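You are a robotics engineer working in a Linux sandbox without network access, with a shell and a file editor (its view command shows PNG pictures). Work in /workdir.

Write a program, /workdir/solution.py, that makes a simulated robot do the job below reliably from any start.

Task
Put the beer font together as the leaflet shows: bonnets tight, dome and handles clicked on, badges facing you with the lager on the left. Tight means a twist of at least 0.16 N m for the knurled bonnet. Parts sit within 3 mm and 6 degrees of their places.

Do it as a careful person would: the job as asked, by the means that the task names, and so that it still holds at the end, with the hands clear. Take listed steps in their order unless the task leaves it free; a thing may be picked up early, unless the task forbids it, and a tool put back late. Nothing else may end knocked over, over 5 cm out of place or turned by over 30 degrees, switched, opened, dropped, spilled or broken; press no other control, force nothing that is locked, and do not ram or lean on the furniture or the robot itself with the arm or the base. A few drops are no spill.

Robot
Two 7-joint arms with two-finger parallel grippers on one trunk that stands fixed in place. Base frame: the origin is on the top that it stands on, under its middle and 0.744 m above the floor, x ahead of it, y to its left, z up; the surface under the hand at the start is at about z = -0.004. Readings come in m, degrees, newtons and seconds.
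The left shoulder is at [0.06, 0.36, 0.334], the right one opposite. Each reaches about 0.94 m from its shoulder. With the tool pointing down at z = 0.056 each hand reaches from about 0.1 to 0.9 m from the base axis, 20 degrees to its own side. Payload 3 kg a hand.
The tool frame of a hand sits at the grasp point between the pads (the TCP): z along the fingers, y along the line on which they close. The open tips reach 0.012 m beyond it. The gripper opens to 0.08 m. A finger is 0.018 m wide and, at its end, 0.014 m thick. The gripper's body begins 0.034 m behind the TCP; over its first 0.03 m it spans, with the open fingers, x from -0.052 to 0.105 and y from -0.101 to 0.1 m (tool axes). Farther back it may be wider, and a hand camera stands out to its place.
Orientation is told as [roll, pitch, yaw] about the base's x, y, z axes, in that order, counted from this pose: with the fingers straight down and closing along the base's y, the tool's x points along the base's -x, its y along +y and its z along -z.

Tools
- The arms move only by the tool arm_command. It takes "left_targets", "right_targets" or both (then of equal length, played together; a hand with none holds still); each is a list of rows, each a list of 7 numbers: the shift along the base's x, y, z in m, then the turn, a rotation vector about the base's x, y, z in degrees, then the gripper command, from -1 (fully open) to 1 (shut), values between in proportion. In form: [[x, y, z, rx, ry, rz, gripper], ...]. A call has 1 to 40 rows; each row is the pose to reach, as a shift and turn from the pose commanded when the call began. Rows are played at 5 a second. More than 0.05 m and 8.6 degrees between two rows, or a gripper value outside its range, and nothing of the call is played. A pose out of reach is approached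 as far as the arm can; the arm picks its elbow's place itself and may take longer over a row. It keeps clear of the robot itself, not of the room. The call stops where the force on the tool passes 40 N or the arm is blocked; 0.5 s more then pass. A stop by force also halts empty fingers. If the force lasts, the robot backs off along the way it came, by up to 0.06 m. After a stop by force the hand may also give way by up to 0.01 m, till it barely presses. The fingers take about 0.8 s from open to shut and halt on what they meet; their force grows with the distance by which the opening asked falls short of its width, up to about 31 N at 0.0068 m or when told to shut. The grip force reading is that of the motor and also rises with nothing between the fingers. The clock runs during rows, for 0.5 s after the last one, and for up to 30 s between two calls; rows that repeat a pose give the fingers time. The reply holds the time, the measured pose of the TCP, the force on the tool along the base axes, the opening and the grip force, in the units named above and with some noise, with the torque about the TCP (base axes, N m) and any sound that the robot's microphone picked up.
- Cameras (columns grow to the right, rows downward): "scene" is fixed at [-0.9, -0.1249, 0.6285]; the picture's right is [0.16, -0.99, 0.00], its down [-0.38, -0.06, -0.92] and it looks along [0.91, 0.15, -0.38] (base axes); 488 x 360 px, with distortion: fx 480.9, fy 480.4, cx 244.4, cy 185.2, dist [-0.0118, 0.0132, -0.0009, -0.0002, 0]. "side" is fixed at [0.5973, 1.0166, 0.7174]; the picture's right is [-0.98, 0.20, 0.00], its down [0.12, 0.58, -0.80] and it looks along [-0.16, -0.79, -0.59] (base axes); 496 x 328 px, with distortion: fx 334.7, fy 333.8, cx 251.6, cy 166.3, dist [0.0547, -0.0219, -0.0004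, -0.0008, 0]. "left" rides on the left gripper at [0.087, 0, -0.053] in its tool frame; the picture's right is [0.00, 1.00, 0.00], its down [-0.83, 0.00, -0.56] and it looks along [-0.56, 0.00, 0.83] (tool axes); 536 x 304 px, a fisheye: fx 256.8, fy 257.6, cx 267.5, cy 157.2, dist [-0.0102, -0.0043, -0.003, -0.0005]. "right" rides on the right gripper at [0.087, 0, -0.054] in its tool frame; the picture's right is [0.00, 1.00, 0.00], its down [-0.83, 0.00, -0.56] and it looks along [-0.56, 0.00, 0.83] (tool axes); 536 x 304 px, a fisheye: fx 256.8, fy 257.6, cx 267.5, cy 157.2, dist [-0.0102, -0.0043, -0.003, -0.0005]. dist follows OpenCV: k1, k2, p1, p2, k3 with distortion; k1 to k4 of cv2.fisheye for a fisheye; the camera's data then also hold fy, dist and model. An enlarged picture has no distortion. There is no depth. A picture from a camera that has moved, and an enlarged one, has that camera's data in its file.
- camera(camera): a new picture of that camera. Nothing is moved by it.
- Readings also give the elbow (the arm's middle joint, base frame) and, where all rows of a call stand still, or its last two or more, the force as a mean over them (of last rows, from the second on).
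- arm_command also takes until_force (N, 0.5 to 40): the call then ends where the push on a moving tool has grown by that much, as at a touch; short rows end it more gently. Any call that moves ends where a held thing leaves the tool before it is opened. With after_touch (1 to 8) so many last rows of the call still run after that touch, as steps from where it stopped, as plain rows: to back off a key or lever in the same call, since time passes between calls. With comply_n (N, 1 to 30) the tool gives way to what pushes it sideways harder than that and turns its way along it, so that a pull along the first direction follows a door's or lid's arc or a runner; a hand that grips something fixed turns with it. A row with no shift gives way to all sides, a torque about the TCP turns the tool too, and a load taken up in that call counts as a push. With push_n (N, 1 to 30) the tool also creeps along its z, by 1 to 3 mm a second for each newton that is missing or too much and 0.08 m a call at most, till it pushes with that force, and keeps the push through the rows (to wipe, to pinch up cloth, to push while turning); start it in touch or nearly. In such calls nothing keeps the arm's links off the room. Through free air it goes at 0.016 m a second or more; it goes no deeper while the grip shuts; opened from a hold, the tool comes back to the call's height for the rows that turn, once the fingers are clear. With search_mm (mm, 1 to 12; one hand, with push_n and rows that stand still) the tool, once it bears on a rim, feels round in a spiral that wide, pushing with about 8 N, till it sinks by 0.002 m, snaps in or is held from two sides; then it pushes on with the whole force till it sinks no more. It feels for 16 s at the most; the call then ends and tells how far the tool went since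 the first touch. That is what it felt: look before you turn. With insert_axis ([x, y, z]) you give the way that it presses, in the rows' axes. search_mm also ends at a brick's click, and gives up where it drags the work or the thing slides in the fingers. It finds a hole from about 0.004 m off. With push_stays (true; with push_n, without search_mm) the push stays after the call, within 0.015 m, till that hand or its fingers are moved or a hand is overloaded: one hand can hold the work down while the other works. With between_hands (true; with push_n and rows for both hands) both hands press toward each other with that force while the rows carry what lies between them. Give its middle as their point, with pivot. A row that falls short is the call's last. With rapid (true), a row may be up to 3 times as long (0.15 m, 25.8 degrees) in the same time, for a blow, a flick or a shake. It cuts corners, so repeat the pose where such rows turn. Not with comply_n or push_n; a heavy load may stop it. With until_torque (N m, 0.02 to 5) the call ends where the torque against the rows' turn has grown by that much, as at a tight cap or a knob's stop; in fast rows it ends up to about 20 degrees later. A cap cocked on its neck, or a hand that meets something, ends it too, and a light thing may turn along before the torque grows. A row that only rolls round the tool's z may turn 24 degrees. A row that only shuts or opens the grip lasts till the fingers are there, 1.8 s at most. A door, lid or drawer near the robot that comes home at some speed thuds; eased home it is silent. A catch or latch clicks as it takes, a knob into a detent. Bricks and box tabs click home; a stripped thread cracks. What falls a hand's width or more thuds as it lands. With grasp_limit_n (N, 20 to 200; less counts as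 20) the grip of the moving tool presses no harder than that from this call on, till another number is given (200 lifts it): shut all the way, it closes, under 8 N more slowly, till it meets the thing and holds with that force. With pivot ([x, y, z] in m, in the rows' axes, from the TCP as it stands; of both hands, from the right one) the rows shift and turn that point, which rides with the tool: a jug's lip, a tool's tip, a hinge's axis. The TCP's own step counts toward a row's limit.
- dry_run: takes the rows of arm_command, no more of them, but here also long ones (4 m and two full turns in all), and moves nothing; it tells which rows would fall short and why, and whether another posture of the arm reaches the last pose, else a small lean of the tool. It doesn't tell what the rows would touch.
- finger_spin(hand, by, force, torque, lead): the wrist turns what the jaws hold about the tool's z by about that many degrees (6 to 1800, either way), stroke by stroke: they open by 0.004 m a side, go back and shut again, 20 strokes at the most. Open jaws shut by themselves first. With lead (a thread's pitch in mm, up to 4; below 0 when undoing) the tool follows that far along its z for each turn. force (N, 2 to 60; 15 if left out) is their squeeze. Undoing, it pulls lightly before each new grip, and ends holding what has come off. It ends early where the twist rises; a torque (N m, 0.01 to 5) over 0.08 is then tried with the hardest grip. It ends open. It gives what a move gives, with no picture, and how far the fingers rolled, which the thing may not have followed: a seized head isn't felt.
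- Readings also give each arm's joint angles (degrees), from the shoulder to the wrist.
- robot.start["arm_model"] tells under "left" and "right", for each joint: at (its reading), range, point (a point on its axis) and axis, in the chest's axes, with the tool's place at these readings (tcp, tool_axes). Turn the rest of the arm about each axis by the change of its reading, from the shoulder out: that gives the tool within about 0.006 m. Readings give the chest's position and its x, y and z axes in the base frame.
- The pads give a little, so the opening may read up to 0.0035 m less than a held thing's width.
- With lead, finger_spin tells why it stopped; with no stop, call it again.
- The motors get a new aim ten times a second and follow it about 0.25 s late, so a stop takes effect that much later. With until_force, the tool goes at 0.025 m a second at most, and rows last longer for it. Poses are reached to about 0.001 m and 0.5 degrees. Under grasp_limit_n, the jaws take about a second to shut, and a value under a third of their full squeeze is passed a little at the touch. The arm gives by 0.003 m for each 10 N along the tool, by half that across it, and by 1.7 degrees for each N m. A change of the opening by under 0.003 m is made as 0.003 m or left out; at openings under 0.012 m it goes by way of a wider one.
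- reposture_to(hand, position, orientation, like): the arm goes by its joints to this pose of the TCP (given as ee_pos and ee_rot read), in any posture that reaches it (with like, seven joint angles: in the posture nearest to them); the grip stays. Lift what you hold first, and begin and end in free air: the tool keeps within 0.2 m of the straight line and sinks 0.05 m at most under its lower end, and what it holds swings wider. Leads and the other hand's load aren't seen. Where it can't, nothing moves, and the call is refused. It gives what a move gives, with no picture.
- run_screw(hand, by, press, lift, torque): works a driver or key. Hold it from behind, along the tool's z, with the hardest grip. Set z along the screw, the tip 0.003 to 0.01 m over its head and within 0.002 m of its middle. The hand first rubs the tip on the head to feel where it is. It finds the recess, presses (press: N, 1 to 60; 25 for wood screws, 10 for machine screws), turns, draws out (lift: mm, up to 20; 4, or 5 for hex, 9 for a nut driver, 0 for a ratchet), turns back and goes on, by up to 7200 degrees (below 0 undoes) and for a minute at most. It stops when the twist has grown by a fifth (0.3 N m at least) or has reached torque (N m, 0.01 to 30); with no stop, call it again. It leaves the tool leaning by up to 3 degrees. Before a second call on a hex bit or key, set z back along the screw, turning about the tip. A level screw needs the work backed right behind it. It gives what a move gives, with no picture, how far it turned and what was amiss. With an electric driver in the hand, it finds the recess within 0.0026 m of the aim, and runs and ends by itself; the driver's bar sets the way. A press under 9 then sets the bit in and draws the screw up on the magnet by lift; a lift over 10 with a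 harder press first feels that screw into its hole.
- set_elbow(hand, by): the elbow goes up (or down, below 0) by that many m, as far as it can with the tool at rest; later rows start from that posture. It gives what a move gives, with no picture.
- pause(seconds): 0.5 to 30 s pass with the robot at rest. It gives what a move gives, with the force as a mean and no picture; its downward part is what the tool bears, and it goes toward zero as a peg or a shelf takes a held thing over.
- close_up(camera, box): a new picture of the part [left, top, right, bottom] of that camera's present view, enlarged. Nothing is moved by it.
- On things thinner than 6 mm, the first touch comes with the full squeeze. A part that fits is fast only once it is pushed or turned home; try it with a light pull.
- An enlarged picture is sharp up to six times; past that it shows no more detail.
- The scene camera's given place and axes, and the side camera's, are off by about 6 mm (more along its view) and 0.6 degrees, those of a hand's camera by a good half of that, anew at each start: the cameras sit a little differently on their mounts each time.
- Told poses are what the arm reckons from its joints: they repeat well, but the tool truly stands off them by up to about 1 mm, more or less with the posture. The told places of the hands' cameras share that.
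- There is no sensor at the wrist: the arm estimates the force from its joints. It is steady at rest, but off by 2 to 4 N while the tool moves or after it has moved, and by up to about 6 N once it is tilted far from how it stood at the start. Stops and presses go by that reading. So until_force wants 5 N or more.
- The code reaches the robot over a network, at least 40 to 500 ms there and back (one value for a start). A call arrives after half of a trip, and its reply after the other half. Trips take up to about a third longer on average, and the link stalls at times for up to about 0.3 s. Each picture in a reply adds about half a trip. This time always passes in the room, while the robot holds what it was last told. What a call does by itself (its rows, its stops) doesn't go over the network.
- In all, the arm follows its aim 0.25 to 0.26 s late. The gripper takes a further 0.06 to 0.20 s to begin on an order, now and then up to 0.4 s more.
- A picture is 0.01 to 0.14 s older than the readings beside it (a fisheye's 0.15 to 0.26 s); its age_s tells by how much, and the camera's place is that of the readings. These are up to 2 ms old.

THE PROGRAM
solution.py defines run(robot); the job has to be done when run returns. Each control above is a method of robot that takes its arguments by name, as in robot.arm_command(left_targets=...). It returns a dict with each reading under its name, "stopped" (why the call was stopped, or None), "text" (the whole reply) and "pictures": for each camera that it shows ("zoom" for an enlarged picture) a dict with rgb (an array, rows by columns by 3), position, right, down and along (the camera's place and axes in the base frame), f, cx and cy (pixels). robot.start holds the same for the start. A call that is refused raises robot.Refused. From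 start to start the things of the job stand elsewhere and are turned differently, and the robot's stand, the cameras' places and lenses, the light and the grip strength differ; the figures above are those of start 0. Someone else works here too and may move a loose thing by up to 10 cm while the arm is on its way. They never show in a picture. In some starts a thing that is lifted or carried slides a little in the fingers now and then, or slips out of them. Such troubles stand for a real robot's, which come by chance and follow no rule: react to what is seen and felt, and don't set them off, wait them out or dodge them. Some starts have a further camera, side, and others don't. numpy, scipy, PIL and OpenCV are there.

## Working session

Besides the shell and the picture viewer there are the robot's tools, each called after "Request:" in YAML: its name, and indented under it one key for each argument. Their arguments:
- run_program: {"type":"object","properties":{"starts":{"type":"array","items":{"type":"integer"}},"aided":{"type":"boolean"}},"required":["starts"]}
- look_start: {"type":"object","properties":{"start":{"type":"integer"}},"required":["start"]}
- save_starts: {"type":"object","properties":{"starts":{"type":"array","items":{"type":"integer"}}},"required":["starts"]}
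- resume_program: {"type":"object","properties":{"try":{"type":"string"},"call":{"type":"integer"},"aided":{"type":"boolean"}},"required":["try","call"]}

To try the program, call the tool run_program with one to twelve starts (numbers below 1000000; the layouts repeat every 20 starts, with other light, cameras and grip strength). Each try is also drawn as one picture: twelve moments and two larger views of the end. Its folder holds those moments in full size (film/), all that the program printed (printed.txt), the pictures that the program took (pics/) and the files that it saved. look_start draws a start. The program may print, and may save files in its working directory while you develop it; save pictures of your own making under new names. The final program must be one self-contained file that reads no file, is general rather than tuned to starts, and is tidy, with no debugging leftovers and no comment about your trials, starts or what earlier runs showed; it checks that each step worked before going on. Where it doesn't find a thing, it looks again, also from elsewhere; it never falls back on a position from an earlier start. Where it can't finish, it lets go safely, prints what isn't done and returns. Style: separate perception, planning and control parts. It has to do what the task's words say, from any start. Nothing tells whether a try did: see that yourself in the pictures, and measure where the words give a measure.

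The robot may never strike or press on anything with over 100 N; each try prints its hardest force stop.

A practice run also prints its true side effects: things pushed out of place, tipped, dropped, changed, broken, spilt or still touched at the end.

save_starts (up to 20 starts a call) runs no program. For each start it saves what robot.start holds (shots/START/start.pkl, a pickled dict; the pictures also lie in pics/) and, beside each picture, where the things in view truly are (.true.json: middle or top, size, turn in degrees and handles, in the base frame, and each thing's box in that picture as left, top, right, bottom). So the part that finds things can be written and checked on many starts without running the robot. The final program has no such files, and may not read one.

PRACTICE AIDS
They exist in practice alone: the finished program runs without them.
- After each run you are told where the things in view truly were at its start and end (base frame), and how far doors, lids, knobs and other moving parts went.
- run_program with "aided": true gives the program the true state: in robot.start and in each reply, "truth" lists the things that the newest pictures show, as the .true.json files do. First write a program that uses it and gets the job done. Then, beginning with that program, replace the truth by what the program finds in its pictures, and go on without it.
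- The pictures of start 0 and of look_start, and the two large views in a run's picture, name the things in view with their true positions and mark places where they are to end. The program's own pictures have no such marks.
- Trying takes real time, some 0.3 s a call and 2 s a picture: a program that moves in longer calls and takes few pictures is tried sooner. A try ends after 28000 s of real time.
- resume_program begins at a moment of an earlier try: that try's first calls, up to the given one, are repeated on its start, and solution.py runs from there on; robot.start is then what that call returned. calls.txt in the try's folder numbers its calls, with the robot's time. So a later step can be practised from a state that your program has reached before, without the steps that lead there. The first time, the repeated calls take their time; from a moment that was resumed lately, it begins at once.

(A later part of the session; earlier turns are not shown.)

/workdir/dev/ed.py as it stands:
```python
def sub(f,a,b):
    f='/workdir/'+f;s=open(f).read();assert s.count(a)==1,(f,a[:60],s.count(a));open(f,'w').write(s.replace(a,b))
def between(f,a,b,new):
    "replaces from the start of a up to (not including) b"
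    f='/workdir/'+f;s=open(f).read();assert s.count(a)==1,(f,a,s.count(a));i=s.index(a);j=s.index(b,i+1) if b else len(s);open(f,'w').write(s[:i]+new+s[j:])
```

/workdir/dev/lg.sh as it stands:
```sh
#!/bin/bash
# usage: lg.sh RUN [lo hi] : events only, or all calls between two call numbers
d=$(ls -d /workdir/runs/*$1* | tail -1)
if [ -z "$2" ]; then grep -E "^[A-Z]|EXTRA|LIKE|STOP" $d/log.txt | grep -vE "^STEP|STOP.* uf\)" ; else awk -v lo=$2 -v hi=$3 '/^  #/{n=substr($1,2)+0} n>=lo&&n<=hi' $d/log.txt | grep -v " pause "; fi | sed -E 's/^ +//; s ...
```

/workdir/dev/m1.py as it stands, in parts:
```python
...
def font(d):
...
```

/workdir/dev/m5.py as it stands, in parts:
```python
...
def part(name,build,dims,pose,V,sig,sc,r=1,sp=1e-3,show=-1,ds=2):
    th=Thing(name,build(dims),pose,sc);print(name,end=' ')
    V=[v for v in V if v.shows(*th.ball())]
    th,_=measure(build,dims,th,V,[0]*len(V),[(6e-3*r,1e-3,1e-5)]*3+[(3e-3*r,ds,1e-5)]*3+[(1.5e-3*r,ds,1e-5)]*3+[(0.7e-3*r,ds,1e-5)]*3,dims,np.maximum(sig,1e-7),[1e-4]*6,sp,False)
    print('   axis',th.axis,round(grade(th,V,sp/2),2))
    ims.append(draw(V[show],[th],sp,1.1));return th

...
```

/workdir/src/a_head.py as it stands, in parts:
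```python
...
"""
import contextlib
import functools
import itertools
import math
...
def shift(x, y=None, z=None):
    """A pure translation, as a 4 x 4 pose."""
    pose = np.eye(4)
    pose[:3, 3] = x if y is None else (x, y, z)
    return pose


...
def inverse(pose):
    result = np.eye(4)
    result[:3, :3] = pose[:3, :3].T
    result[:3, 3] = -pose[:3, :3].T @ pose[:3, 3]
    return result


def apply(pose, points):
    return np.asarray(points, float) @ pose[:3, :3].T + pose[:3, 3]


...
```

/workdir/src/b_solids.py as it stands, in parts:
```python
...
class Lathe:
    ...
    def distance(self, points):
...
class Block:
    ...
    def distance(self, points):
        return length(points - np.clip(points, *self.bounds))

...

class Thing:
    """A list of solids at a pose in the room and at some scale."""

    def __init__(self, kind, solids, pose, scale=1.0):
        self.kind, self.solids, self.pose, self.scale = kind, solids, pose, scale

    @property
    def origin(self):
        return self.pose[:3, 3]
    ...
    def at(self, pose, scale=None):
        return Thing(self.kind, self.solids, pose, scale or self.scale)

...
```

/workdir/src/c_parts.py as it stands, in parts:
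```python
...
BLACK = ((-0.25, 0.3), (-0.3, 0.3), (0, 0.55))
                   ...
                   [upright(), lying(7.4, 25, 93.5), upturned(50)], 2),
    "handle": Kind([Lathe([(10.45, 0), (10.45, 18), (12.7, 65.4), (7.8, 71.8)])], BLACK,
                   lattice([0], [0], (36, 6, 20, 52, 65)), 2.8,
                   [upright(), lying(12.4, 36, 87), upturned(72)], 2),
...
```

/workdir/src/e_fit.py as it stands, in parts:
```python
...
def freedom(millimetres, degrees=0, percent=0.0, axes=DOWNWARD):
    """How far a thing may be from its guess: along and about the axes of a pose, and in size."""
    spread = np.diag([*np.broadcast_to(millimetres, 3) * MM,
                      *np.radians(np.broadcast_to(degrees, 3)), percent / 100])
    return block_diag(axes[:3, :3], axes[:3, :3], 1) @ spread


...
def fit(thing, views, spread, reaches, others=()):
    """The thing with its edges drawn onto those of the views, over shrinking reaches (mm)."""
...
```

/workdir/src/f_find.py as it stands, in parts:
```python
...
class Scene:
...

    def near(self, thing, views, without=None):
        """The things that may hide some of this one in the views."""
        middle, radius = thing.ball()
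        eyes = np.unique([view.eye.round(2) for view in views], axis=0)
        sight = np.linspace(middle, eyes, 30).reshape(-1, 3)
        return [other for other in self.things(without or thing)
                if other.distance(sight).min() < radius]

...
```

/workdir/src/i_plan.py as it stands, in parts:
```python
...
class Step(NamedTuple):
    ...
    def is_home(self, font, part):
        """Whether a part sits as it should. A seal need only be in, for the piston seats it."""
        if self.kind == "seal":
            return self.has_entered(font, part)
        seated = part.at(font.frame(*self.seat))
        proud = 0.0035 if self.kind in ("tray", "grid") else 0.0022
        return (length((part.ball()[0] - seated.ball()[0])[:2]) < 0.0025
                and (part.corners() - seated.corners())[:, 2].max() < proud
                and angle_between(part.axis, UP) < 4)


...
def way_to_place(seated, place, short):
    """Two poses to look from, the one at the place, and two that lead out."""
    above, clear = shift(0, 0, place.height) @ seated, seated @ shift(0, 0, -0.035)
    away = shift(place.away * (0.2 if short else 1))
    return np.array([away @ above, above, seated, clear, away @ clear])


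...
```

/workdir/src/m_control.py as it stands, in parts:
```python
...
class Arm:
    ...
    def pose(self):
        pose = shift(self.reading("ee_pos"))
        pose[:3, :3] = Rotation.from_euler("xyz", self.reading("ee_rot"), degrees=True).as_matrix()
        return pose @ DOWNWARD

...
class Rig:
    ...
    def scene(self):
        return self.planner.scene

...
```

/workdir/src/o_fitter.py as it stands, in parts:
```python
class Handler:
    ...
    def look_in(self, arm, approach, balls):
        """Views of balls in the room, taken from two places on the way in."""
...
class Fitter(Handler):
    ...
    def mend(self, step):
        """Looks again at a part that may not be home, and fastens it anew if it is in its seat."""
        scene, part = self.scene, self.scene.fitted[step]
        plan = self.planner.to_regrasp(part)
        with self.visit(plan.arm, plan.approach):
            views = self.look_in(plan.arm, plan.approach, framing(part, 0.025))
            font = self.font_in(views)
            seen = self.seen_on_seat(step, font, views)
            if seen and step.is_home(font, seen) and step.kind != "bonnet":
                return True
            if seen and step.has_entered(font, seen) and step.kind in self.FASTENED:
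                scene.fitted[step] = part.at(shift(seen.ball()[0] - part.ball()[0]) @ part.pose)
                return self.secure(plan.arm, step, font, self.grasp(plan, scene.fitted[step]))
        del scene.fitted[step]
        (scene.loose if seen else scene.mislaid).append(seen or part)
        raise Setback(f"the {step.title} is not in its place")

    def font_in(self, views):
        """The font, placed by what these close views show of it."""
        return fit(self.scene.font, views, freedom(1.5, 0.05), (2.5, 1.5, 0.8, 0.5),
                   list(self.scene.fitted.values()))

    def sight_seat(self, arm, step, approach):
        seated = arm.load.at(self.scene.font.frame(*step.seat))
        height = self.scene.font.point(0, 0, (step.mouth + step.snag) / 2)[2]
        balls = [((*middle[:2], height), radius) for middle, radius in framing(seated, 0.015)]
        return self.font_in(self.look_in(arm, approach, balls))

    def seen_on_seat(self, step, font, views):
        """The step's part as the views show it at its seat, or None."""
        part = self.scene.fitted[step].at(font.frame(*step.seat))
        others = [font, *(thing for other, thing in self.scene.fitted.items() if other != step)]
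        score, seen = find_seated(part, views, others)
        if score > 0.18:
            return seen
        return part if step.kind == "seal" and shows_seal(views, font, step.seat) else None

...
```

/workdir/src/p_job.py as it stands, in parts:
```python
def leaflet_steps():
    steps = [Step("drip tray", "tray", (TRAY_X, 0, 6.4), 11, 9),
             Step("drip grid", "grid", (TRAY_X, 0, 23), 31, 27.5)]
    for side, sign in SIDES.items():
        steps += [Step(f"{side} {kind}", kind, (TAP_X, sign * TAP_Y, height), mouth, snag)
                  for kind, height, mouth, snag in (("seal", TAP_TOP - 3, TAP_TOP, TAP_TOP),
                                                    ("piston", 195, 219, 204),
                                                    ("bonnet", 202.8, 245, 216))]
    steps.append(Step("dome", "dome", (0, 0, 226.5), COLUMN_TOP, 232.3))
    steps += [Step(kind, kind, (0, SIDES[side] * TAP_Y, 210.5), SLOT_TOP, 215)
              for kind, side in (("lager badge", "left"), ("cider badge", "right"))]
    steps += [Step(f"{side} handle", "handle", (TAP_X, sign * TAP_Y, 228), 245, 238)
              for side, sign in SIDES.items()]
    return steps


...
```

View /workdir/v/a.png

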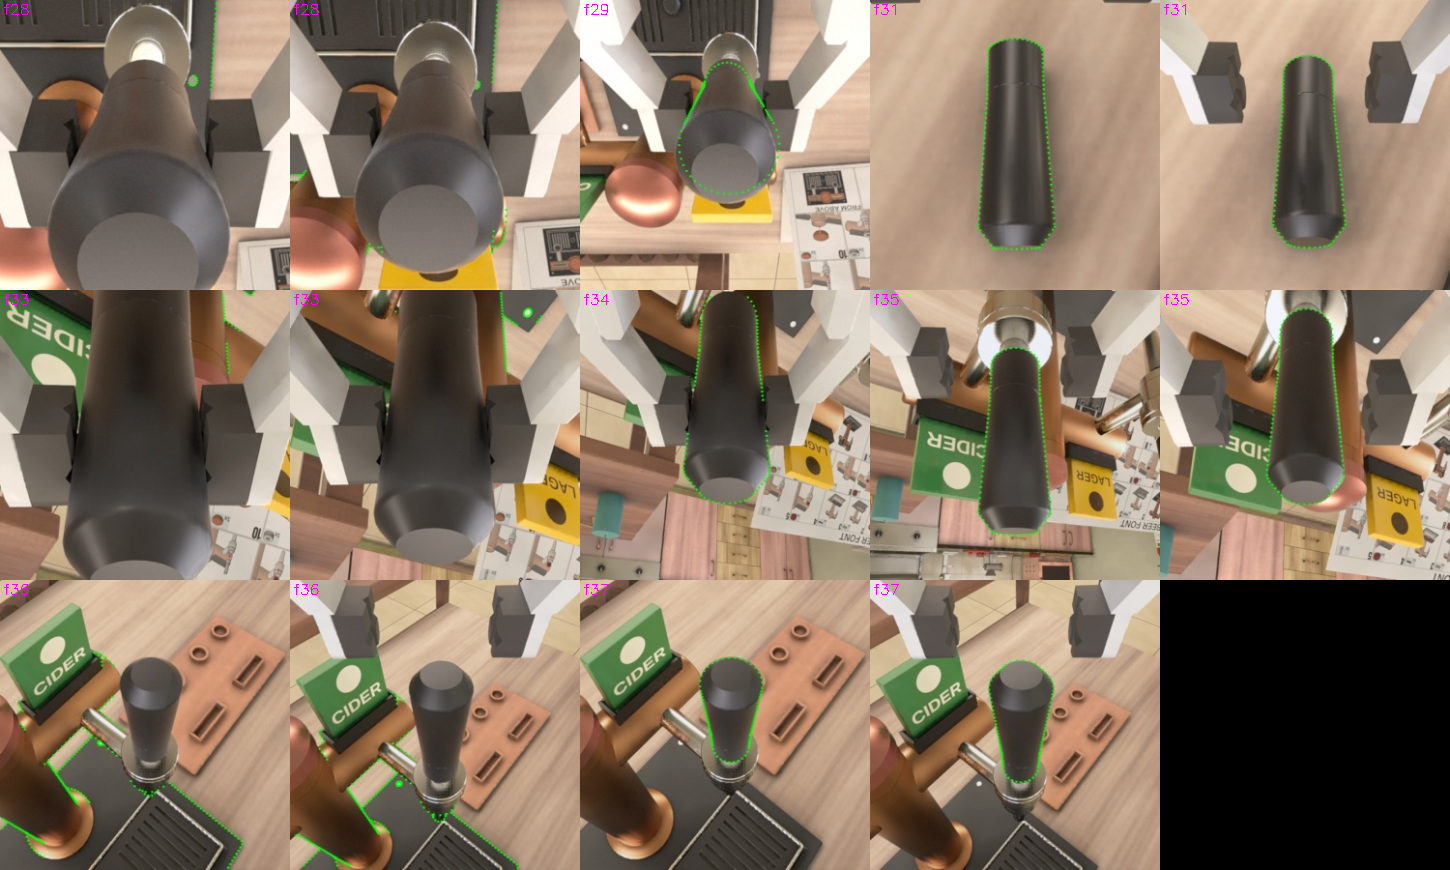

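```bash
cd /workdir/dev && python3 - <<'EOF'
from ed import *
sub('src/a_head.py','import contextlib\n','import contextlib\nimport copy\n')
sub('src/b_solids.py','''class Thing:''','''def placed(solid, pose):
    """A copy of a solid, moved by a pose."""
    result = copy.copy(solid)
    result.pose, result.into = pose @ solid.pose, solid.into @ inverse(pose)
    return result


class Thing:''')
sub('src/c_parts.py','(12.7, 65.4), (7.8, 71.8)])], BLACK,\n                   lattice','(12.7, 65.4), (7.8, 71.8)], [(7.8, 71.8)])],\n                   BLACK, lattice')
sub('src/f_find.py','''    def near(self''','''    def font_near(self, seat, views):
        """The font, placed by what close views show of it and its fittings around a seat."""
        fittings = [placed(solid, shift(step.seat)) for step, part in self.fitted.items()
                    if step.kind in ("piston", "bonnet") and step.seat != seat
                    for solid in part.solids]
        solids = [solid for solid in self.font.solids + fittings
                  if solid.distance(apply(solid.into, [seat]))[0] < 120]
        others = [part for step, part in self.fitted.items()
                  if step.kind not in ("seal", "piston", "bonnet") or step.seat == seat]
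        seen = fit(Thing("font", solids, self.font.pose, self.font.scale), views,
                   freedom(1.5, 0.05), (2.5, 1.5, 0.8, 0.5), others)
        return self.font.at(seen.pose)

    def near(self''')
f='src/o_fitter.py'
between(f,'    def font_in(','    def sight_seat','')
sub(f,'font = self.font_in(views)','font = scene.font_near(step.seat, views)')
sub(f,'return self.font_in(self.look_in(arm, approach, balls))','return self.scene.font_near(step.seat, self.look_in(arm, approach, balls))')
sub(f,'''        if score > 0.18:
            return seen
''','''        if score > (0.35 if step.kind == "seal" else 0.18):
            return seen
''')
f='src/i_plan.py'
sub(f,'''    return np.array([away @ above, above, seated, clear, away @ clear])''','''    aside = shift(0, 0.03 * (seated[2, 2] > -0.6), 0)  # a level hand's load hides the place
    return np.array([away @ above @ aside, above, seated, clear, away @ clear])''')
sub(f,'[:2]) < 0.0025\n','[:2]) < 0.003\n')
sub('src/p_job.py','(0, 0, 226.5)','(0, 0, 227.3)')
sub('src/p_job.py','210.5','211')
EOF
cd .. && dev/build.sh dev/dbg.py
```

```text
(no output)
```

Request:
run_program:
  starts: [13,14,15]
  aided: true

```text
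start 13: the program ran to its end; ended at 1432 s after 1101 calls; force stops 0; side effects: none; picture: runs/026_start13/film.png
truly, at the start (base frame, m): steel drip tray middle [0.218, 0.549, 0.002], turned 53.0 degrees; black drip grid middle [0.161, -0.026, 0.0], turned 116.0 degrees; red seat seal middle [0.153, 0.163, -0.005], turned 39.0 degrees; white piston middle [0.263, -0.112, 0.015], turned 108.0 degrees; yellow lager badge middle [0.349, -0.046, 0.029], turned -84.0 degrees; red seat seal middle [0.224, 0.339, -0.005], turned -134.0 degrees; white piston middle [0.519, -0.157, 0.015], turned -158.0 degrees; green cider badge middle [0.36, -0.144, 0.029], turned -84.0 degrees; knurled bonnet middle [0.462, 0.22, -0.002], turned 35.0 degrees; black tap handle middle [0.42, 0.061, 0.002], turned 99.0 degrees; knurled bonnet middle [0.289, 0.364, -0.002], turned 151.0 degrees; black tap handle middle [0.515, -0.072, 0.002], turned -162.0 degrees; copper dome cap middle [0.379, 0.46, 0.004], turned -65.0 degrees; font leaflet middle [0.551, 0.513, 0.116], turned -84.0 degrees
truly, at the end (base frame, m): steel drip tray middle [0.275, 0.168, 0.008], turned -83.0 degrees; black drip grid middle [0.276, 0.168, 0.026], turned -83.0 degrees; red seat seal middle [0.153, 0.163, -0.005], turned 39.0 degrees; white piston middle [0.263, -0.112, 0.015], turned 108.0 degrees; yellow lager badge middle [0.349, -0.046, 0.029], turned -84.0 degrees; red seat seal middle [0.224, 0.339, -0.005], turned -134.0 degrees; white piston middle [0.519, -0.157, 0.015], turned -158.0 degrees; green cider badge middle [0.36, -0.144, 0.029], turned -84.0 degrees; knurled bonnet middle [0.55, 0.029, -0.002], turned 83.0 degrees; black tap handle middle [0.189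, -0.031, 0.002], turned 81.0 degrees; knurled bonnet middle [0.289, 0.364, -0.002], turned 151.0 degrees; black tap handle middle [0.515, -0.072, 0.002], turned -162.0 degrees; copper dome cap middle [0.379, 0.46, 0.004], turned -65.0 degrees; font leaflet middle [0.551, 0.513, 0.116], turned -84.0 degrees
drip tray: done
drip grid: the drip grid is not in its place
drip grid: the grid is out of reach where it seems to be
drip grid: the grid is out of reach where it seems to be
drip grid: the grid is out of reach where it seems to be
drip grid: the grid is out of reach where it seems to be
drip grid: the grid is out of reach where it seems to be

start 14: the program ran to its end; ended at 978 s after 587 calls; force stops 0; side effects: none; picture: runs/026_start14/film.png
truly, at the start (base frame, m): steel drip tray middle [0.248, 0.365, 0.01], turned 5.0 degrees; black drip grid middle [0.128, 0.063, 0.008], turned 93.0 degrees; red seat seal middle [0.37, 0.242, 0.003], turned 19.0 degrees; white piston middle [0.451, -0.195, 0.022], turned -136.0 degrees; yellow lager badge middle [0.273, -0.126, 0.036], turned -95.0 degrees; red seat seal middle [0.451, 0.414, 0.003], turned 131.0 degrees; white piston middle [0.104, -0.165, 0.022], turned -93.0 degrees; green cider badge middle [0.265, -0.222, 0.036], turned -95.0 degrees; knurled bonnet middle [0.501, 0.148, 0.006], turned 161.0 degrees; black tap handle middle [0.395, -0.099, 0.01], turned 13.0 degrees; knurled bonnet middle [0.374, 0.332, 0.006], turned 97.0 degrees; black tap handle middle [0.381, -0.174, 0.015], turned 51.0 degrees; copper dome cap middle [0.172, 0.266, 0.012], turned 89.0 degrees; font leaflet middle [0.594, 0.415, 0.122], turned -94.0 degrees; pillar candle middle [0.867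, -0.156, 0.162], turned 85.0 degrees; pillar candle middle [0.878, -0.026, 0.172], turned 85.0 degrees
truly, at the end (base frame, m): steel drip tray middle [0.244, 0.1, 0.016], turned -95.0 degrees; black drip grid middle [0.249, 0.099, 0.037], turned -121.0 degrees; red seat seal middle [0.37, 0.242, 0.003], turned 19.0 degrees; white piston middle [0.451, -0.195, 0.022], turned -136.0 degrees; yellow lager badge middle [0.273, -0.126, 0.036], turned -95.0 degrees; red seat seal middle [0.451, 0.414, 0.003], turned 131.0 degrees; white piston middle [0.104, -0.165, 0.022], turned -93.0 degrees; green cider badge middle [0.265, -0.222, 0.036], turned -95.0 degrees; knurled bonnet middle [0.501, 0.148, 0.006], turned 161.0 degrees; black tap handle middle [0.395, -0.099, 0.01], turned 13.0 degrees; knurled bonnet middle [0.489, -0.059, 0.006], turned -1.0 degrees; black tap handle middle [0.381, -0.174, 0.015], turned 51.0 degrees; copper dome cap middle [0.551, 0.061, 0.012], turned 9.0 degrees
drip tray: the fingers meet something
drip tray: the tray lies otherwise than it seemed
drip tray: the tray is out of reach where it seems to be
drip tray: the fingers meet something
drip tray: the tray lies otherwise than it seemed
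drip tray: the right arm finds no way
drip tray: the right arm finds no way
drip tray: done
drip grid: the drip grid is not in its place

start 15: the program ran to its end; ended at 1198 s after 729 calls; force stops 0; side effects: none; picture: runs/026_start15/film.png
truly, at the start (base frame, m): steel drip tray middle [0.159, 0.022, 0.004], turned -116.0 degrees; black drip grid middle [0.203, -0.218, 0.002], turned 83.0 degrees; red seat seal middle [0.144, -0.11, -0.003], turned -164.0 degrees; white piston middle [0.373, -0.153, 0.016], turned 80.0 degrees; yellow lager badge middle [0.375, -0.246, 0.03], turned -86.0 degrees; red seat seal middle [0.113, 0.163, -0.003], turned -171.0 degrees; white piston middle [0.595, -0.221, 0.016], turned -1.0 degrees; green cider badge middle [0.381, -0.34, 0.03], turned -86.0 degrees; knurled bonnet middle [0.582, 0.069, 0.0], turned 1.0 degrees; black tap handle middle [0.531, -0.13, 0.004], turned -39.0 degrees; knurled bonnet middle [0.323, 0.27, 0.0], turned 59.0 degrees; black tap handle middle [0.545, -0.272, 0.004], turned -23.0 degrees; copper dome cap middle [0.229, 0.263, 0.006], turned 5.0 degrees; font leaflet middle [0.599, 0.317, 0.117], turned -89.0 degrees
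truly, at the end (base frame, m): steel drip tray middle [0.311, -0.026, 0.01], turned 94.0 degrees; black drip grid middle [0.31, -0.025, 0.024], turned -86.0 degrees; white piston middle [0.373, -0.153, 0.016], turned 80.0 degrees; yellow lager badge middle [0.375, -0.246, 0.03], turned -86.0 degrees; red seat seal middle [0.113, 0.163, -0.003], turned -171.0 degrees; white piston middle [0.337, 0.034, 0.199], turned 49.0 degrees; green cider badge middle [0.381, -0.34, 0.03], turned -86.0 degrees; knurled bonnet middle [0.582, 0.069, 0.0], turned 1.0 degrees; black tap handle middle [0.531, -0.13, 0.004], turned -39.0 degrees; knurled bonnet middle [0.337, 0.033, 0.19], turned 14.0 degrees; black tap handle middle [0.545, -0.272, 0.004], turned -23.0 degrees; copper dome cap middle [0.229, 0.263, 0.006], turned 5.0 degrees
drip tray: done
drip grid: done
left seal: done
left piston: done
left bonnet: the right arm falls short
left bonnet: done
Stopped: no seal is to be found.
Not done: right seal, right piston, right bonnet, dome, lager badge, cider badge, left handle, right handle
```

```bash
cd /workdir; wc -l src/*.py; cat dev/ev.sh; dev/ev.sh 026_start13 | head -120
```

```text
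    99 src/a_head.py
   217 src/b_solids.py
   172 src/c_parts.py
   166 src/d_view.py
   147 src/e_fit.py
   304 src/f_find.py
   105 src/g_kin.py
   196 src/h_space.py
   443 src/i_plan.py
   251 src/m_control.py
    95 src/n_scout.py
   242 src/o_fitter.py
   111 src/p_job.py
  2548 total
#!/bin/bash
# short list of events: plans, troubles, weak fits, verdicts
for r in "$@"; do echo "== $r"; W=${W:-150} /workdir/dev/lg.sh $r | awk '/^FIT/{m=$NF; if(m~/^m/ && substr(m,2)+0<0.33) print; next} /^LOAD/{next} /^FASTEN.*True/{next} /^SEEK .* 32 /{next} /^SEEK.* \[\] /{next} /LIKE/&&!/STOP/{next} /finge .*STOP/{next} /until_torque.*STOP/{next} /EXTRA \{.heard/{next} {print}' | sed -E "s/'//g; s/ tilt [0-9]\/[0-9]//; s/\(\[/[/; s/\]\)/]/; s/ ,/,/g"; done
== 026_start13
SHIFT tray 4.488311028679959 (left,(1.0),[0.55,0.09,-0.01])
CHOOSE @66 drip tray (left,tilt,30,1.0,0.45,0.017) 24s
CHOOSE @94 drip tray (right,tilt,0,-0.0,0.53,0.017) 3s
ENTER drip tray True [0. 0.64 -1.8] T[0.5 0.2 0.7]
SEEN drip tray (True,[-0.38,-0.02,-0.78],T[0.8 0.9 -0.3])
CHOOSE @138 drip grid (right,tilt,28,1.12,0.39,0.03) 5s
ENTER drip grid True [0.23 0.77 2.8] T[0.3 1.5 -0.5]
FIT13 seen_on_seat grid [4.43 1.37 -7.43] [0.69 -1. 0.52] s1.000 g0.00>0.20 m0.20
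SEEN drip grid (False,[0.32,-1.24,8.77],T[-0.2 2.6 -6.4])
MEND grid right 1.12 0.6989738004064208
FIT15 seen_on_seat grid [1.27 0. -5.23] [0.3 2.39 -0.07] s1.000 g-0.02>0.18 m0.18
SEEN drip grid None
SETBACK the drip grid is not in its place
SEEK grid 8 [(0.18,[309.0,106.0,10.0],1.0)] 6s
SEEK grid 24 [(0.26,[294.0,237.0,2.0],1.0)] 15s
SEEK grid 8 [(0.1,[270.0,234.0,7.0],1.0)] 6s
SEEK grid 8 [(0.19,[309.0,102.0,2.0],1.0)] 7s
SEEK grid 8 [(0.43,[378.0,203.0,1.0],1.0)] 5s
SHIFT grid inf None
CHOOSE @299 drip grid None 1s
SHIFT bonnet 7.1756837463813286 (left,3.75,[0.55,0.03,-0.01])
SHIFT grid inf None
CHOOSE @322 drip grid None 1s
SHIFT handle 13.293480903393704 (right,(5.533333333333333),[0.15,-0.03,0.])
SHIFT grid inf None
CHOOSE @350 drip grid None 1s
SETBACK the grid is out of reach where it seems to be
SEEK grid 8 [(0.18,[362.0,201.0,4.0],1.0)] 5s
SEEK grid 24 [(0.3,[294.0,237.0,2.0],1.0)] 13s
SEEK grid 8 [(0.22,[335.0,109.0,6.0],1.0)] 5s
SEEK grid 8 [(0.17,[387.0,157.0,4.0],1.0)] 3s
SEEK grid 8 [(0.3,[346.0,106.0,2.0],1.0)] 4s
SEEK grid 8 [(0.21,[385.0,156.0,0.0],1.0)] 3s
SEEK grid 8 [(0.01,[390.0,462.0,3.0],1.0)] 4s
SEEK grid 8 [(0.0,[477.0,423.0,1.0],1.0)] 3s
SEEK grid 8 [(0.02,[65.0,7.0,-4.0],1.0)] 5s
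SEEK grid 8 [(0.01,[337.0,-113.0,-1.0],1.0)] 2s
SEEK grid 8 [(-0.0,[497.0,-74.0,5.0],1.0)] 1s
SEEK grid 8 [(0.04,[279.0,-492.0,-6.0],1.0)] 3s
SEEK grid 8 [(0.02,[533.0,-444.0,6.0],1.0)] 2s
SHIFT grid inf None
CHOOSE @571 drip grid None 3s
SETBACK the grid is out of reach where it seems to be
SEEK grid 8 [(0.19,[311.0,102.0,3.0],1.0)] 6s
SEEK grid 24 [(0.24,[260.0,142.0,2.0],1.0)] 13s
SEEK grid 8 [(0.27,[385.0,155.0,1.0],1.0)] 4s
SEEK grid 8 [(0.18,[335.0,108.0,5.0],1.0)] 6s
SEEK grid 8 [(0.2,[385.0,156.0,0.0],1.0)] 3s
SEEK grid 8 [(0.11,[397.0,62.0,3.0],1.0)] 4s
SEEK grid 8 [(0.02,[63.0,14.0,3.0],1.0)] 5s
SEEK grid 8 [(0.01,[219.0,179.0,-6.0],1.0)] 4s
SEEK grid 8 [(0.02,[162.0,-288.0,1.0],1.0)] 3s
SEEK grid 8 [(0.01,[377.0,441.0,-2.0],1.0)] 3s
SEEK grid 8 [(0.0,[498.0,-74.0,5.0],1.0)] 1s
SEEK grid 8 [(0.02,[495.0,354.0,6.0],1.0)] 4s
SEEK grid 8 [(0.03,[438.0,-600.0,1.0],1.0)] 2s
SEEK grid 8 [(0.01,[675.0,-448.0,-3.0],1.0)] 2s
SHIFT grid inf None
CHOOSE @796 drip grid None 1s
SETBACK the grid is out of reach where it seems to be
SEEK grid 8 [(0.31,[332.0,240.0,4.0],1.0)] 5s
SEEK grid 24 [(0.26,[293.0,237.0,3.0],1.0)] 18s
SEEK grid 8 [(0.18,[335.0,108.0,5.0],1.0)] 5s
SEEK grid 8 [(0.16,[387.0,156.0,3.0],1.0)] 3s
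SEEK grid 8 [(0.28,[385.0,155.0,2.0],1.0)] 5s
SEEK grid 8 [(0.19,[385.0,158.0,0.0],1.0)] 3s
SEEK grid 8 [(0.0,[393.0,458.0,3.0],1.0)] 3s
SEEK grid 8 [(0.02,[488.0,354.0,-6.0],1.0)] 3s
SEEK grid 8 [(0.02,[64.0,12.0,-0.0],1.0)] 4s
SEEK grid 8 [(0.02,[159.0,-269.0,3.0],1.0)] 2s
SEEK grid 8 [(0.0,[500.0,-74.0,2.0],1.0)] 1s
SEEK grid 8 [(0.01,[219.0,-517.0,-0.0],1.0)] 3s
SEEK grid 8 [(0.02,[560.0,-424.0,6.0],1.0)] 2s
SHIFT grid inf None
CHOOSE @1017 drip grid None 2s
SETBACK the grid is out of reach where it seems to be
SEEK grid 8 [(0.22,[322.0,197.0,2.0],1.0)] 4s
SEEK grid 24 [(0.3,[294.0,237.0,2.0],1.0)] 14s
SEEK grid 8 [(0.1,[218.0,227.0,18.0],1.0)] 5s
SEEK grid 8 [(0.36,[379.0,204.0,1.0],1.0)] 3s
SHIFT grid inf None
CHOOSE @1100 drip grid None 1s
SETBACK the grid is out of reach where it seems to be
```

```bash
cd /workdir; cat src/n_scout.py src/o_fitter.py
```

```text
# ======================================================================================
# The job
# ======================================================================================

class Scout:
    """Takes the cameras round to find out where things are."""

    LIKELY, POSSIBLE = 0.32, 0.2

    def __init__(self, rig):
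        self.rig, self.planner = rig, rig.planner

    def survey(self):
        views = []
        for arm in self.rig.nearest_first():
            for posture in self.planner.to_survey(arm):
                with contextlib.suppress(Setback):
                    self.rig.go(arm, posture)
                    views += arm.camera.overview()
        return views

    def look_at(self, arm, middles, radius, direction):
        """Views of balls in the room, from about that direction; none if the arm can't."""
        posture = self.planner.to_view(arm, np.mean(middles, 0), 0.34, direction)
        with contextlib.suppress(Setback):
            if posture is not None:
                self.rig.go(arm, posture)
                return [arm.camera.view_of(middle, radius) for middle in middles]
        return []

    def get_bearings(self):
        """Finds the font and what stands around it, and calibrates the cameras on the way."""
        rig, pad_views = self.rig, []
        for arm in sorted(rig.arms, key=lambda arm: -arm.pose[1, 3] * SIDES[arm.side]):
            rig.park(arm)
            views = arm.camera.views_of_pads()
            centre_camera(arm.camera, views)
            pad_views += views
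        views = self.survey()
        for view in views:
            view.cover(rig.scene.things())
        font = find_font(views)
        font = calibrate(font, [view for view in views if view.shows(*font.ball())], pad_views,
                         (10, 8, 6, 4, 2.5, 1.5, 1.5))
        self.planner.scene = Scene(font, views)
        for arm in rig.nearest_first():
            views += self.look_at(arm, font.point(lattice((-115, -5), (-55, 55), [0])), 0.085,
                                  font.pose[:3, :3] @ (-0.35, 0.6 * SIDES[arm.side], 1))
        rig.scene.mask(views)
        return views

    def take_stock(self, names):
        """Gets its bearings and finds as many of the named parts as show from afar."""
        views = self.get_bearings()
        scene = self.rig.scene
        for name in sorted(set(names), key=list(KINDS).index):
            found = scene.seek(name, views, names.count(name), scene.spots(KINDS[name].grain))
            scene.loose += [thing for score, thing in found if score > self.POSSIBLE]
        scene.ground += [thing.origin for thing in scene.loose]

    def seek_around(self, name, place, radius=0.14):
        """Looks closely at the table around a place, from two sides."""
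        scene, views = self.rig.scene, []
        place = np.array([*place[:2], scene.table])
        middles = place + lattice((-0.5, 0.5), (-0.5, 0.5), [0]) * radius
        outward = unit((place - scene.font.origin) * [1, 1, 0])
        for lean in (-0.35, 0.35):
            direction = UP + 0.2 * outward + lean * np.cross(UP, outward)
            arms = sorted(self.rig.arms, key=lambda arm: 0.3 * arm.parked - place[1] * SIDES[arm.side])
            views += (self.look_at(arms[0], middles, 0.7 * radius, direction)
                      or self.look_at(arms[1], middles, 0.7 * radius, direction))
        scene.mask(views)
        return scene.seek(name, views, 1, scene.spots(KINDS[name].grain, place, radius), True)

    def seek_all_over(self, name):
        scene, views = self.rig.scene, self.survey()
        scene.mask(views)
        return scene.seek(name, views, 1, scene.spots(KINDS[name].grain), True)

    def find(self, name, last_place=None):
        """Looks for a part: where it last was, then all over from afar, then closely."""
        scene, found = self.rig.scene, []
        centre = scene.font.origin if last_place is None else last_place
        places = sorted(lattice((0.07, 0.3, 0.53), span(0.46, 0.23), [0]),
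                        key=lambda place: length(place - centre))
        searches = [functools.partial(self.seek_around, name, place) for place in [centre, *places]]
        searches.insert(1, functools.partial(self.seek_all_over, name))
        for search in searches:
            found = sorted(found + search(), key=lambda pair: -pair[0])
            if found and found[0][0] > self.LIKELY:
                break
        scene.loose += [thing for score, thing in found[:1] if score > self.POSSIBLE]



class Handler:
    """Takes parts up and sets them down. Its forces are in newtons."""

    TOUCH, BUMP = 7, 12
    GENTLE, UNLIMITED = 20, 200

    def __init__(self, rig):
        self.rig, self.planner, self.scene = rig, rig.planner, rig.scene

    @contextlib.contextmanager
    def visit(self, arm, approach):
        """Brings an arm to the start of an approach, and back out if something there goes wrong."""
        if approach.cost == math.inf:
            raise Setback(f"the {arm.side} arm has no room")
        if not arm.load and arm.opening != approach.opening:
            arm.set_opening(approach.opening)
        arrived = False
        try:
            self.rig.go(arm, approach.posture)
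            arrived = True
            yield
        except Obstruction:
            self.planner.shun(arm, approach)
            raise
        finally:
            reach = length(approach.poses[1, :3, 3] - approach.poses[2, :3, 3])
            if arrived and length(arm.pose[:3, 3] - approach.poses[2, :3, 3]) < reach - 0.005:
                arm.push(approach.poses[1], 0.05)

    def look_in(self, arm, approach, balls):
        """Views of balls in the room, taken from two places on the way in."""
        views = []
        for pose in approach.poses[:2]:
            arm.move(pose, force=self.BUMP)
            for view in arm.camera.views_of(balls):
                view.hand += [arm.held] if arm.load else []
                views.append(view)
        return views

    def inspect(self, plan):
        """Looks closely at a plan's part, and returns it as it is seen."""
        scene, part = self.scene, plan.part
        views = self.look_in(plan.arm, plan.approach, framing(part, 0.01))
        score, seen = find_from_near(part, views, scene.near(part, views))
        scene.loose.remove(part)
        if score < 0.22:
            scene.disprove(part)
            raise Setback(f"the {part.kind} is not where it was")
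        scene.loose.append(seen)
        return seen

    def take(self, plan):
        arm = plan.arm
        with self.visit(arm, plan.approach):
            seen = self.inspect(plan)
            approach = self.grasp(plan, seen)
            self.scene.loose.remove(seen)
            for pose in approach.poses[3:]:
                arm.move(pose, 0.05)
        self.check_load(arm)

    def grasp(self, plan, part):
        """Closes the fingers on a part as it was just seen. Returns the approach that it took."""
        arm, hold, approach = plan.arm, plan.hold, self.planner.adjusted(plan, part)
        if approach is None:
            raise Setback(f"the {part.kind} lies otherwise than it seemed")
        near, grasp = approach.poses[1:3]
        if approach.opening != arm.opening:
            arm.set_opening(approach.opening)
        arm.move(near, within=0.001)
        if arm.push(grasp, 0.025, self.TOUCH):
            arm.lower(-0.001, 0.025)
        if arm.miss(grasp) > 0.003:
            raise Obstruction("the fingers meet something")
        slack = apply(inverse(arm.pose), grasp[:3, 3]) * [1, 0, 1]
        arm.set_opening(0.0, grasp_limit_n=self.GENTLE if part.kind == "seal" else self.UNLIMITED)
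        least = 0.3 if hold.cost >= MAKESHIFT or part.kind == "seal" else 0.85
        if not max(least * hold.width - 0.0015, 0.001) < arm.width < 1.1 * hold.width + 0.0015:
            arm.set_opening(approach.opening)
            raise Obstruction(f"the fingers did not close on the {part.kind}")
        arm.load = part.at(shift(slack) @ inverse(hold.grip))
        arm.source = Place(shift(off_the_feet(part)) @ part.pose)
        return approach

    def check_load(self, arm):
        """Looks at how the load sits in the fingers, and notes where it was lost if it is gone."""
        views = arm.camera.views_of(framing(arm.held, 0.008))
        if arm.width < 0.001:
            self.scene.mislaid.append(arm.held)
            arm.load = None
            raise Setback(f"the {self.scene.mislaid[-1].kind} has slipped out of the fingers")
        score, seen = find_in_hand(arm.held, views)
        if score > 0.2:
            arm.load = arm.load.at(inverse(views[0].tool) @ seen.pose)

    def let_go(self, arm, approach):
        """Opens the fingers, and returns the two poses that lead out."""
        arm.load = None
        arm.set_opening(approach.opening)
        return shift(arm.pose[:3, 3] - approach.poses[2, :3, 3]) @ approach.poses[3:]

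    def set_down(self, arm, wanted, seat):
        """Sets the load down at the wanted place, or else where there is room."""
        place, approach = self.planner.to_set_down(arm, wanted, seat)
        with self.visit(arm, approach):
            arm.move(approach.poses[1], force=self.BUMP)
            self.check_load(arm)
            part = arm.load.at(place.pose)
            lowest, floor = (thing.surface(0.01)[:, 2].min() for thing in (arm.held, part))
            arm.lower(lowest - floor + (0.0005 if part.kind == "seal" else 0.006), 0.015,
                      self.TOUCH)
            self.scene.loose.append(part)
            for pose in self.let_go(arm, approach):
                arm.move(pose, 0.05)

    def put_back(self, arm, seat):
        """Empties a hand: where its load came from, else where there is room, else right below."""
        for _ in range(3):
            with contextlib.suppress(Setback):
                if arm.load:
                    self.check_load(arm)
                    self.set_down(arm, arm.source, seat)
        if arm.load:
            above = arm.aim
            arm.lower(above[2, 3] - self.scene.table, 0.025, self.TOUCH)
            self.scene.mislaid.append(arm.held)
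            arm.load = None
            arm.set_opening(arm.width + 0.012)
            arm.push(above, 0.05)


class Fitter(Handler):
    """Puts parts on their seats and makes them fast."""

    FIRM = 30
    TIGHT = 0.3  # N m; the leaflet's 0.16 with a margin for the error of the reading
    FASTENED = ("piston", "bonnet", "dome", "handle")

    def install(self, arm, step):
        """Puts the load on its seat. Says whether it is then felt and seen to be home."""
        approach = self.planner.to_place(arm, arm.load, [present_hold(arm)],
                                         step.place(self.scene.font), thorough=True)[0]
        with self.visit(arm, approach):
            font = self.sight_seat(arm, step, approach)
            seat = approach.poses[2] @ arm.load.pose
            seat[:3, 3] = font.point(step.seat)
            arm.heard = ""
            if not any(self.enter(arm, step, font, seat) for _ in range(2)):
                raise Obstruction(f"the {step.title} does not go in")
            self.scene.fitted[step] = arm.load.at(seat)
            return self.secure(arm, step, font, approach)

    def mend(self, step):
        """Looks again at a part that may not be home, and fastens it anew if it is in its seat."""
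        scene, part = self.scene, self.scene.fitted[step]
        plan = self.planner.to_regrasp(part)
        with self.visit(plan.arm, plan.approach):
            views = self.look_in(plan.arm, plan.approach, framing(part, 0.025))
            font = scene.font_near(step.seat, views)
            seen = self.seen_on_seat(step, font, views)
            if seen and step.is_home(font, seen) and step.kind != "bonnet":
                return True
            if seen and step.has_entered(font, seen) and step.kind in self.FASTENED:
                scene.fitted[step] = part.at(shift(seen.ball()[0] - part.ball()[0]) @ part.pose)
                return self.secure(plan.arm, step, font, self.grasp(plan, scene.fitted[step]))
        del scene.fitted[step]
        (scene.loose if seen else scene.mislaid).append(seen or part)
        raise Setback(f"the {step.title} is not in its place")

    def sight_seat(self, arm, step, approach):
        seated = arm.load.at(self.scene.font.frame(*step.seat))
        height = self.scene.font.point(0, 0, (step.mouth + step.snag) / 2)[2]
        balls = [((*middle[:2], height), radius) for middle, radius in framing(seated, 0.015)]
        return self.scene.font_near(step.seat, self.look_in(arm, approach, balls))

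    def seen_on_seat(self, step, font, views):
        """The step's part as the views show it at its seat, or None."""
        part = self.scene.fitted[step].at(font.frame(*step.seat))
        others = [font, *(thing for other, thing in self.scene.fitted.items() if other != step)]
        score, seen = find_seated(part, views, others)
        if score > (0.35 if step.kind == "seal" else 0.18):
            return seen
        return part if step.kind == "seal" and shows_seal(views, font, step.seat) else None

    def enter(self, arm, step, font, seat):
        """Lowers the load into its seat, feeling for the way if need be. Says if it went in."""
        self.check_load(arm)
        seated = seat @ inverse(arm.load.pose)
        hover = shift(((step.mouth - step.seat[2]) * font.scale + 4) * MM * UP) @ seated
        arm.move(hover, force=self.BUMP)
        if step.kind == "seal":
            arm.push(seated, 0.01, self.TOUCH)
            return True
        force = self.FIRM if step.kind == "piston" else self.TOUCH
        for feel in (False, True):
            if feel:
                arm.play(np.zeros((3, 6)), push_n=10, search_mm=4, insert_axis=[0, 0, -1])
            arm.lower(arm.aim[2, 3] - seated[2, 3] + 0.012, 0.012, force)
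            if font.drawn(arm.held.origin)[2] < step.snag:
                return True
        arm.move(shift(0.02 * UP) @ hover, 0.03)
        return False

    def secure(self, arm, step, font, approach):
        """Fastens a seated load and withdraws. Says whether it is felt and seen to be home."""
        try:
            fast = self.fasten(arm, step, font)
        finally:
            way_out = self.let_go(arm, approach)
        views = []
        for pose in way_out:
            arm.move(pose, 0.05)
            views += arm.camera.views_of(framing(self.scene.fitted[step], 0.012))
        seen = self.seen_on_seat(step, font, views)
        return fast and seen is not None and step.is_home(font, seen)

    def fasten(self, arm, step, font):
        """Screws, presses or clicks the load home. Says if it was felt or heard to get there."""
        if step.kind == "bonnet":
            aside = length((arm.pose[:3, 3] - font.point(step.seat))[:2])
            return aside < 0.002 and angle_between(arm.pose[:3, 2], -UP) < 2.5 and self.screw(arm)
        if step.kind in self.FASTENED:
            arm.lower(arm.aim[2, 3] - arm.pose[2, 3], 0.02)
            arm.lower(0.02, 0.008, self.FIRM)
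        return step.kind not in ("dome", "handle") or "snap" in arm.heard

    def screw(self, arm):
        """Runs the bonnet down, then twists it once more to measure that it is tight."""
        start = arm.pose
        for _ in range(3):
            if arm.call("finger_spin", hand=arm.side, by=1800, force=15, torque=self.TIGHT,
                        lead=1.5):
                break
        arm.opening = arm.width
        grasp = shift((arm.pose[2, 3] - start[2, 3]) * UP) @ start
        for degrees in (-20, -10):
            arm.move(grasp @ turn("z", degrees))
        arm.set_opening(0.0)
        twist = np.radians(np.outer(np.arange(1, 31), [0, 0, 0, 0, 0, -0.7]))
        return "torque" in (arm.play(twist, until_torque=self.TIGHT) or "")
```

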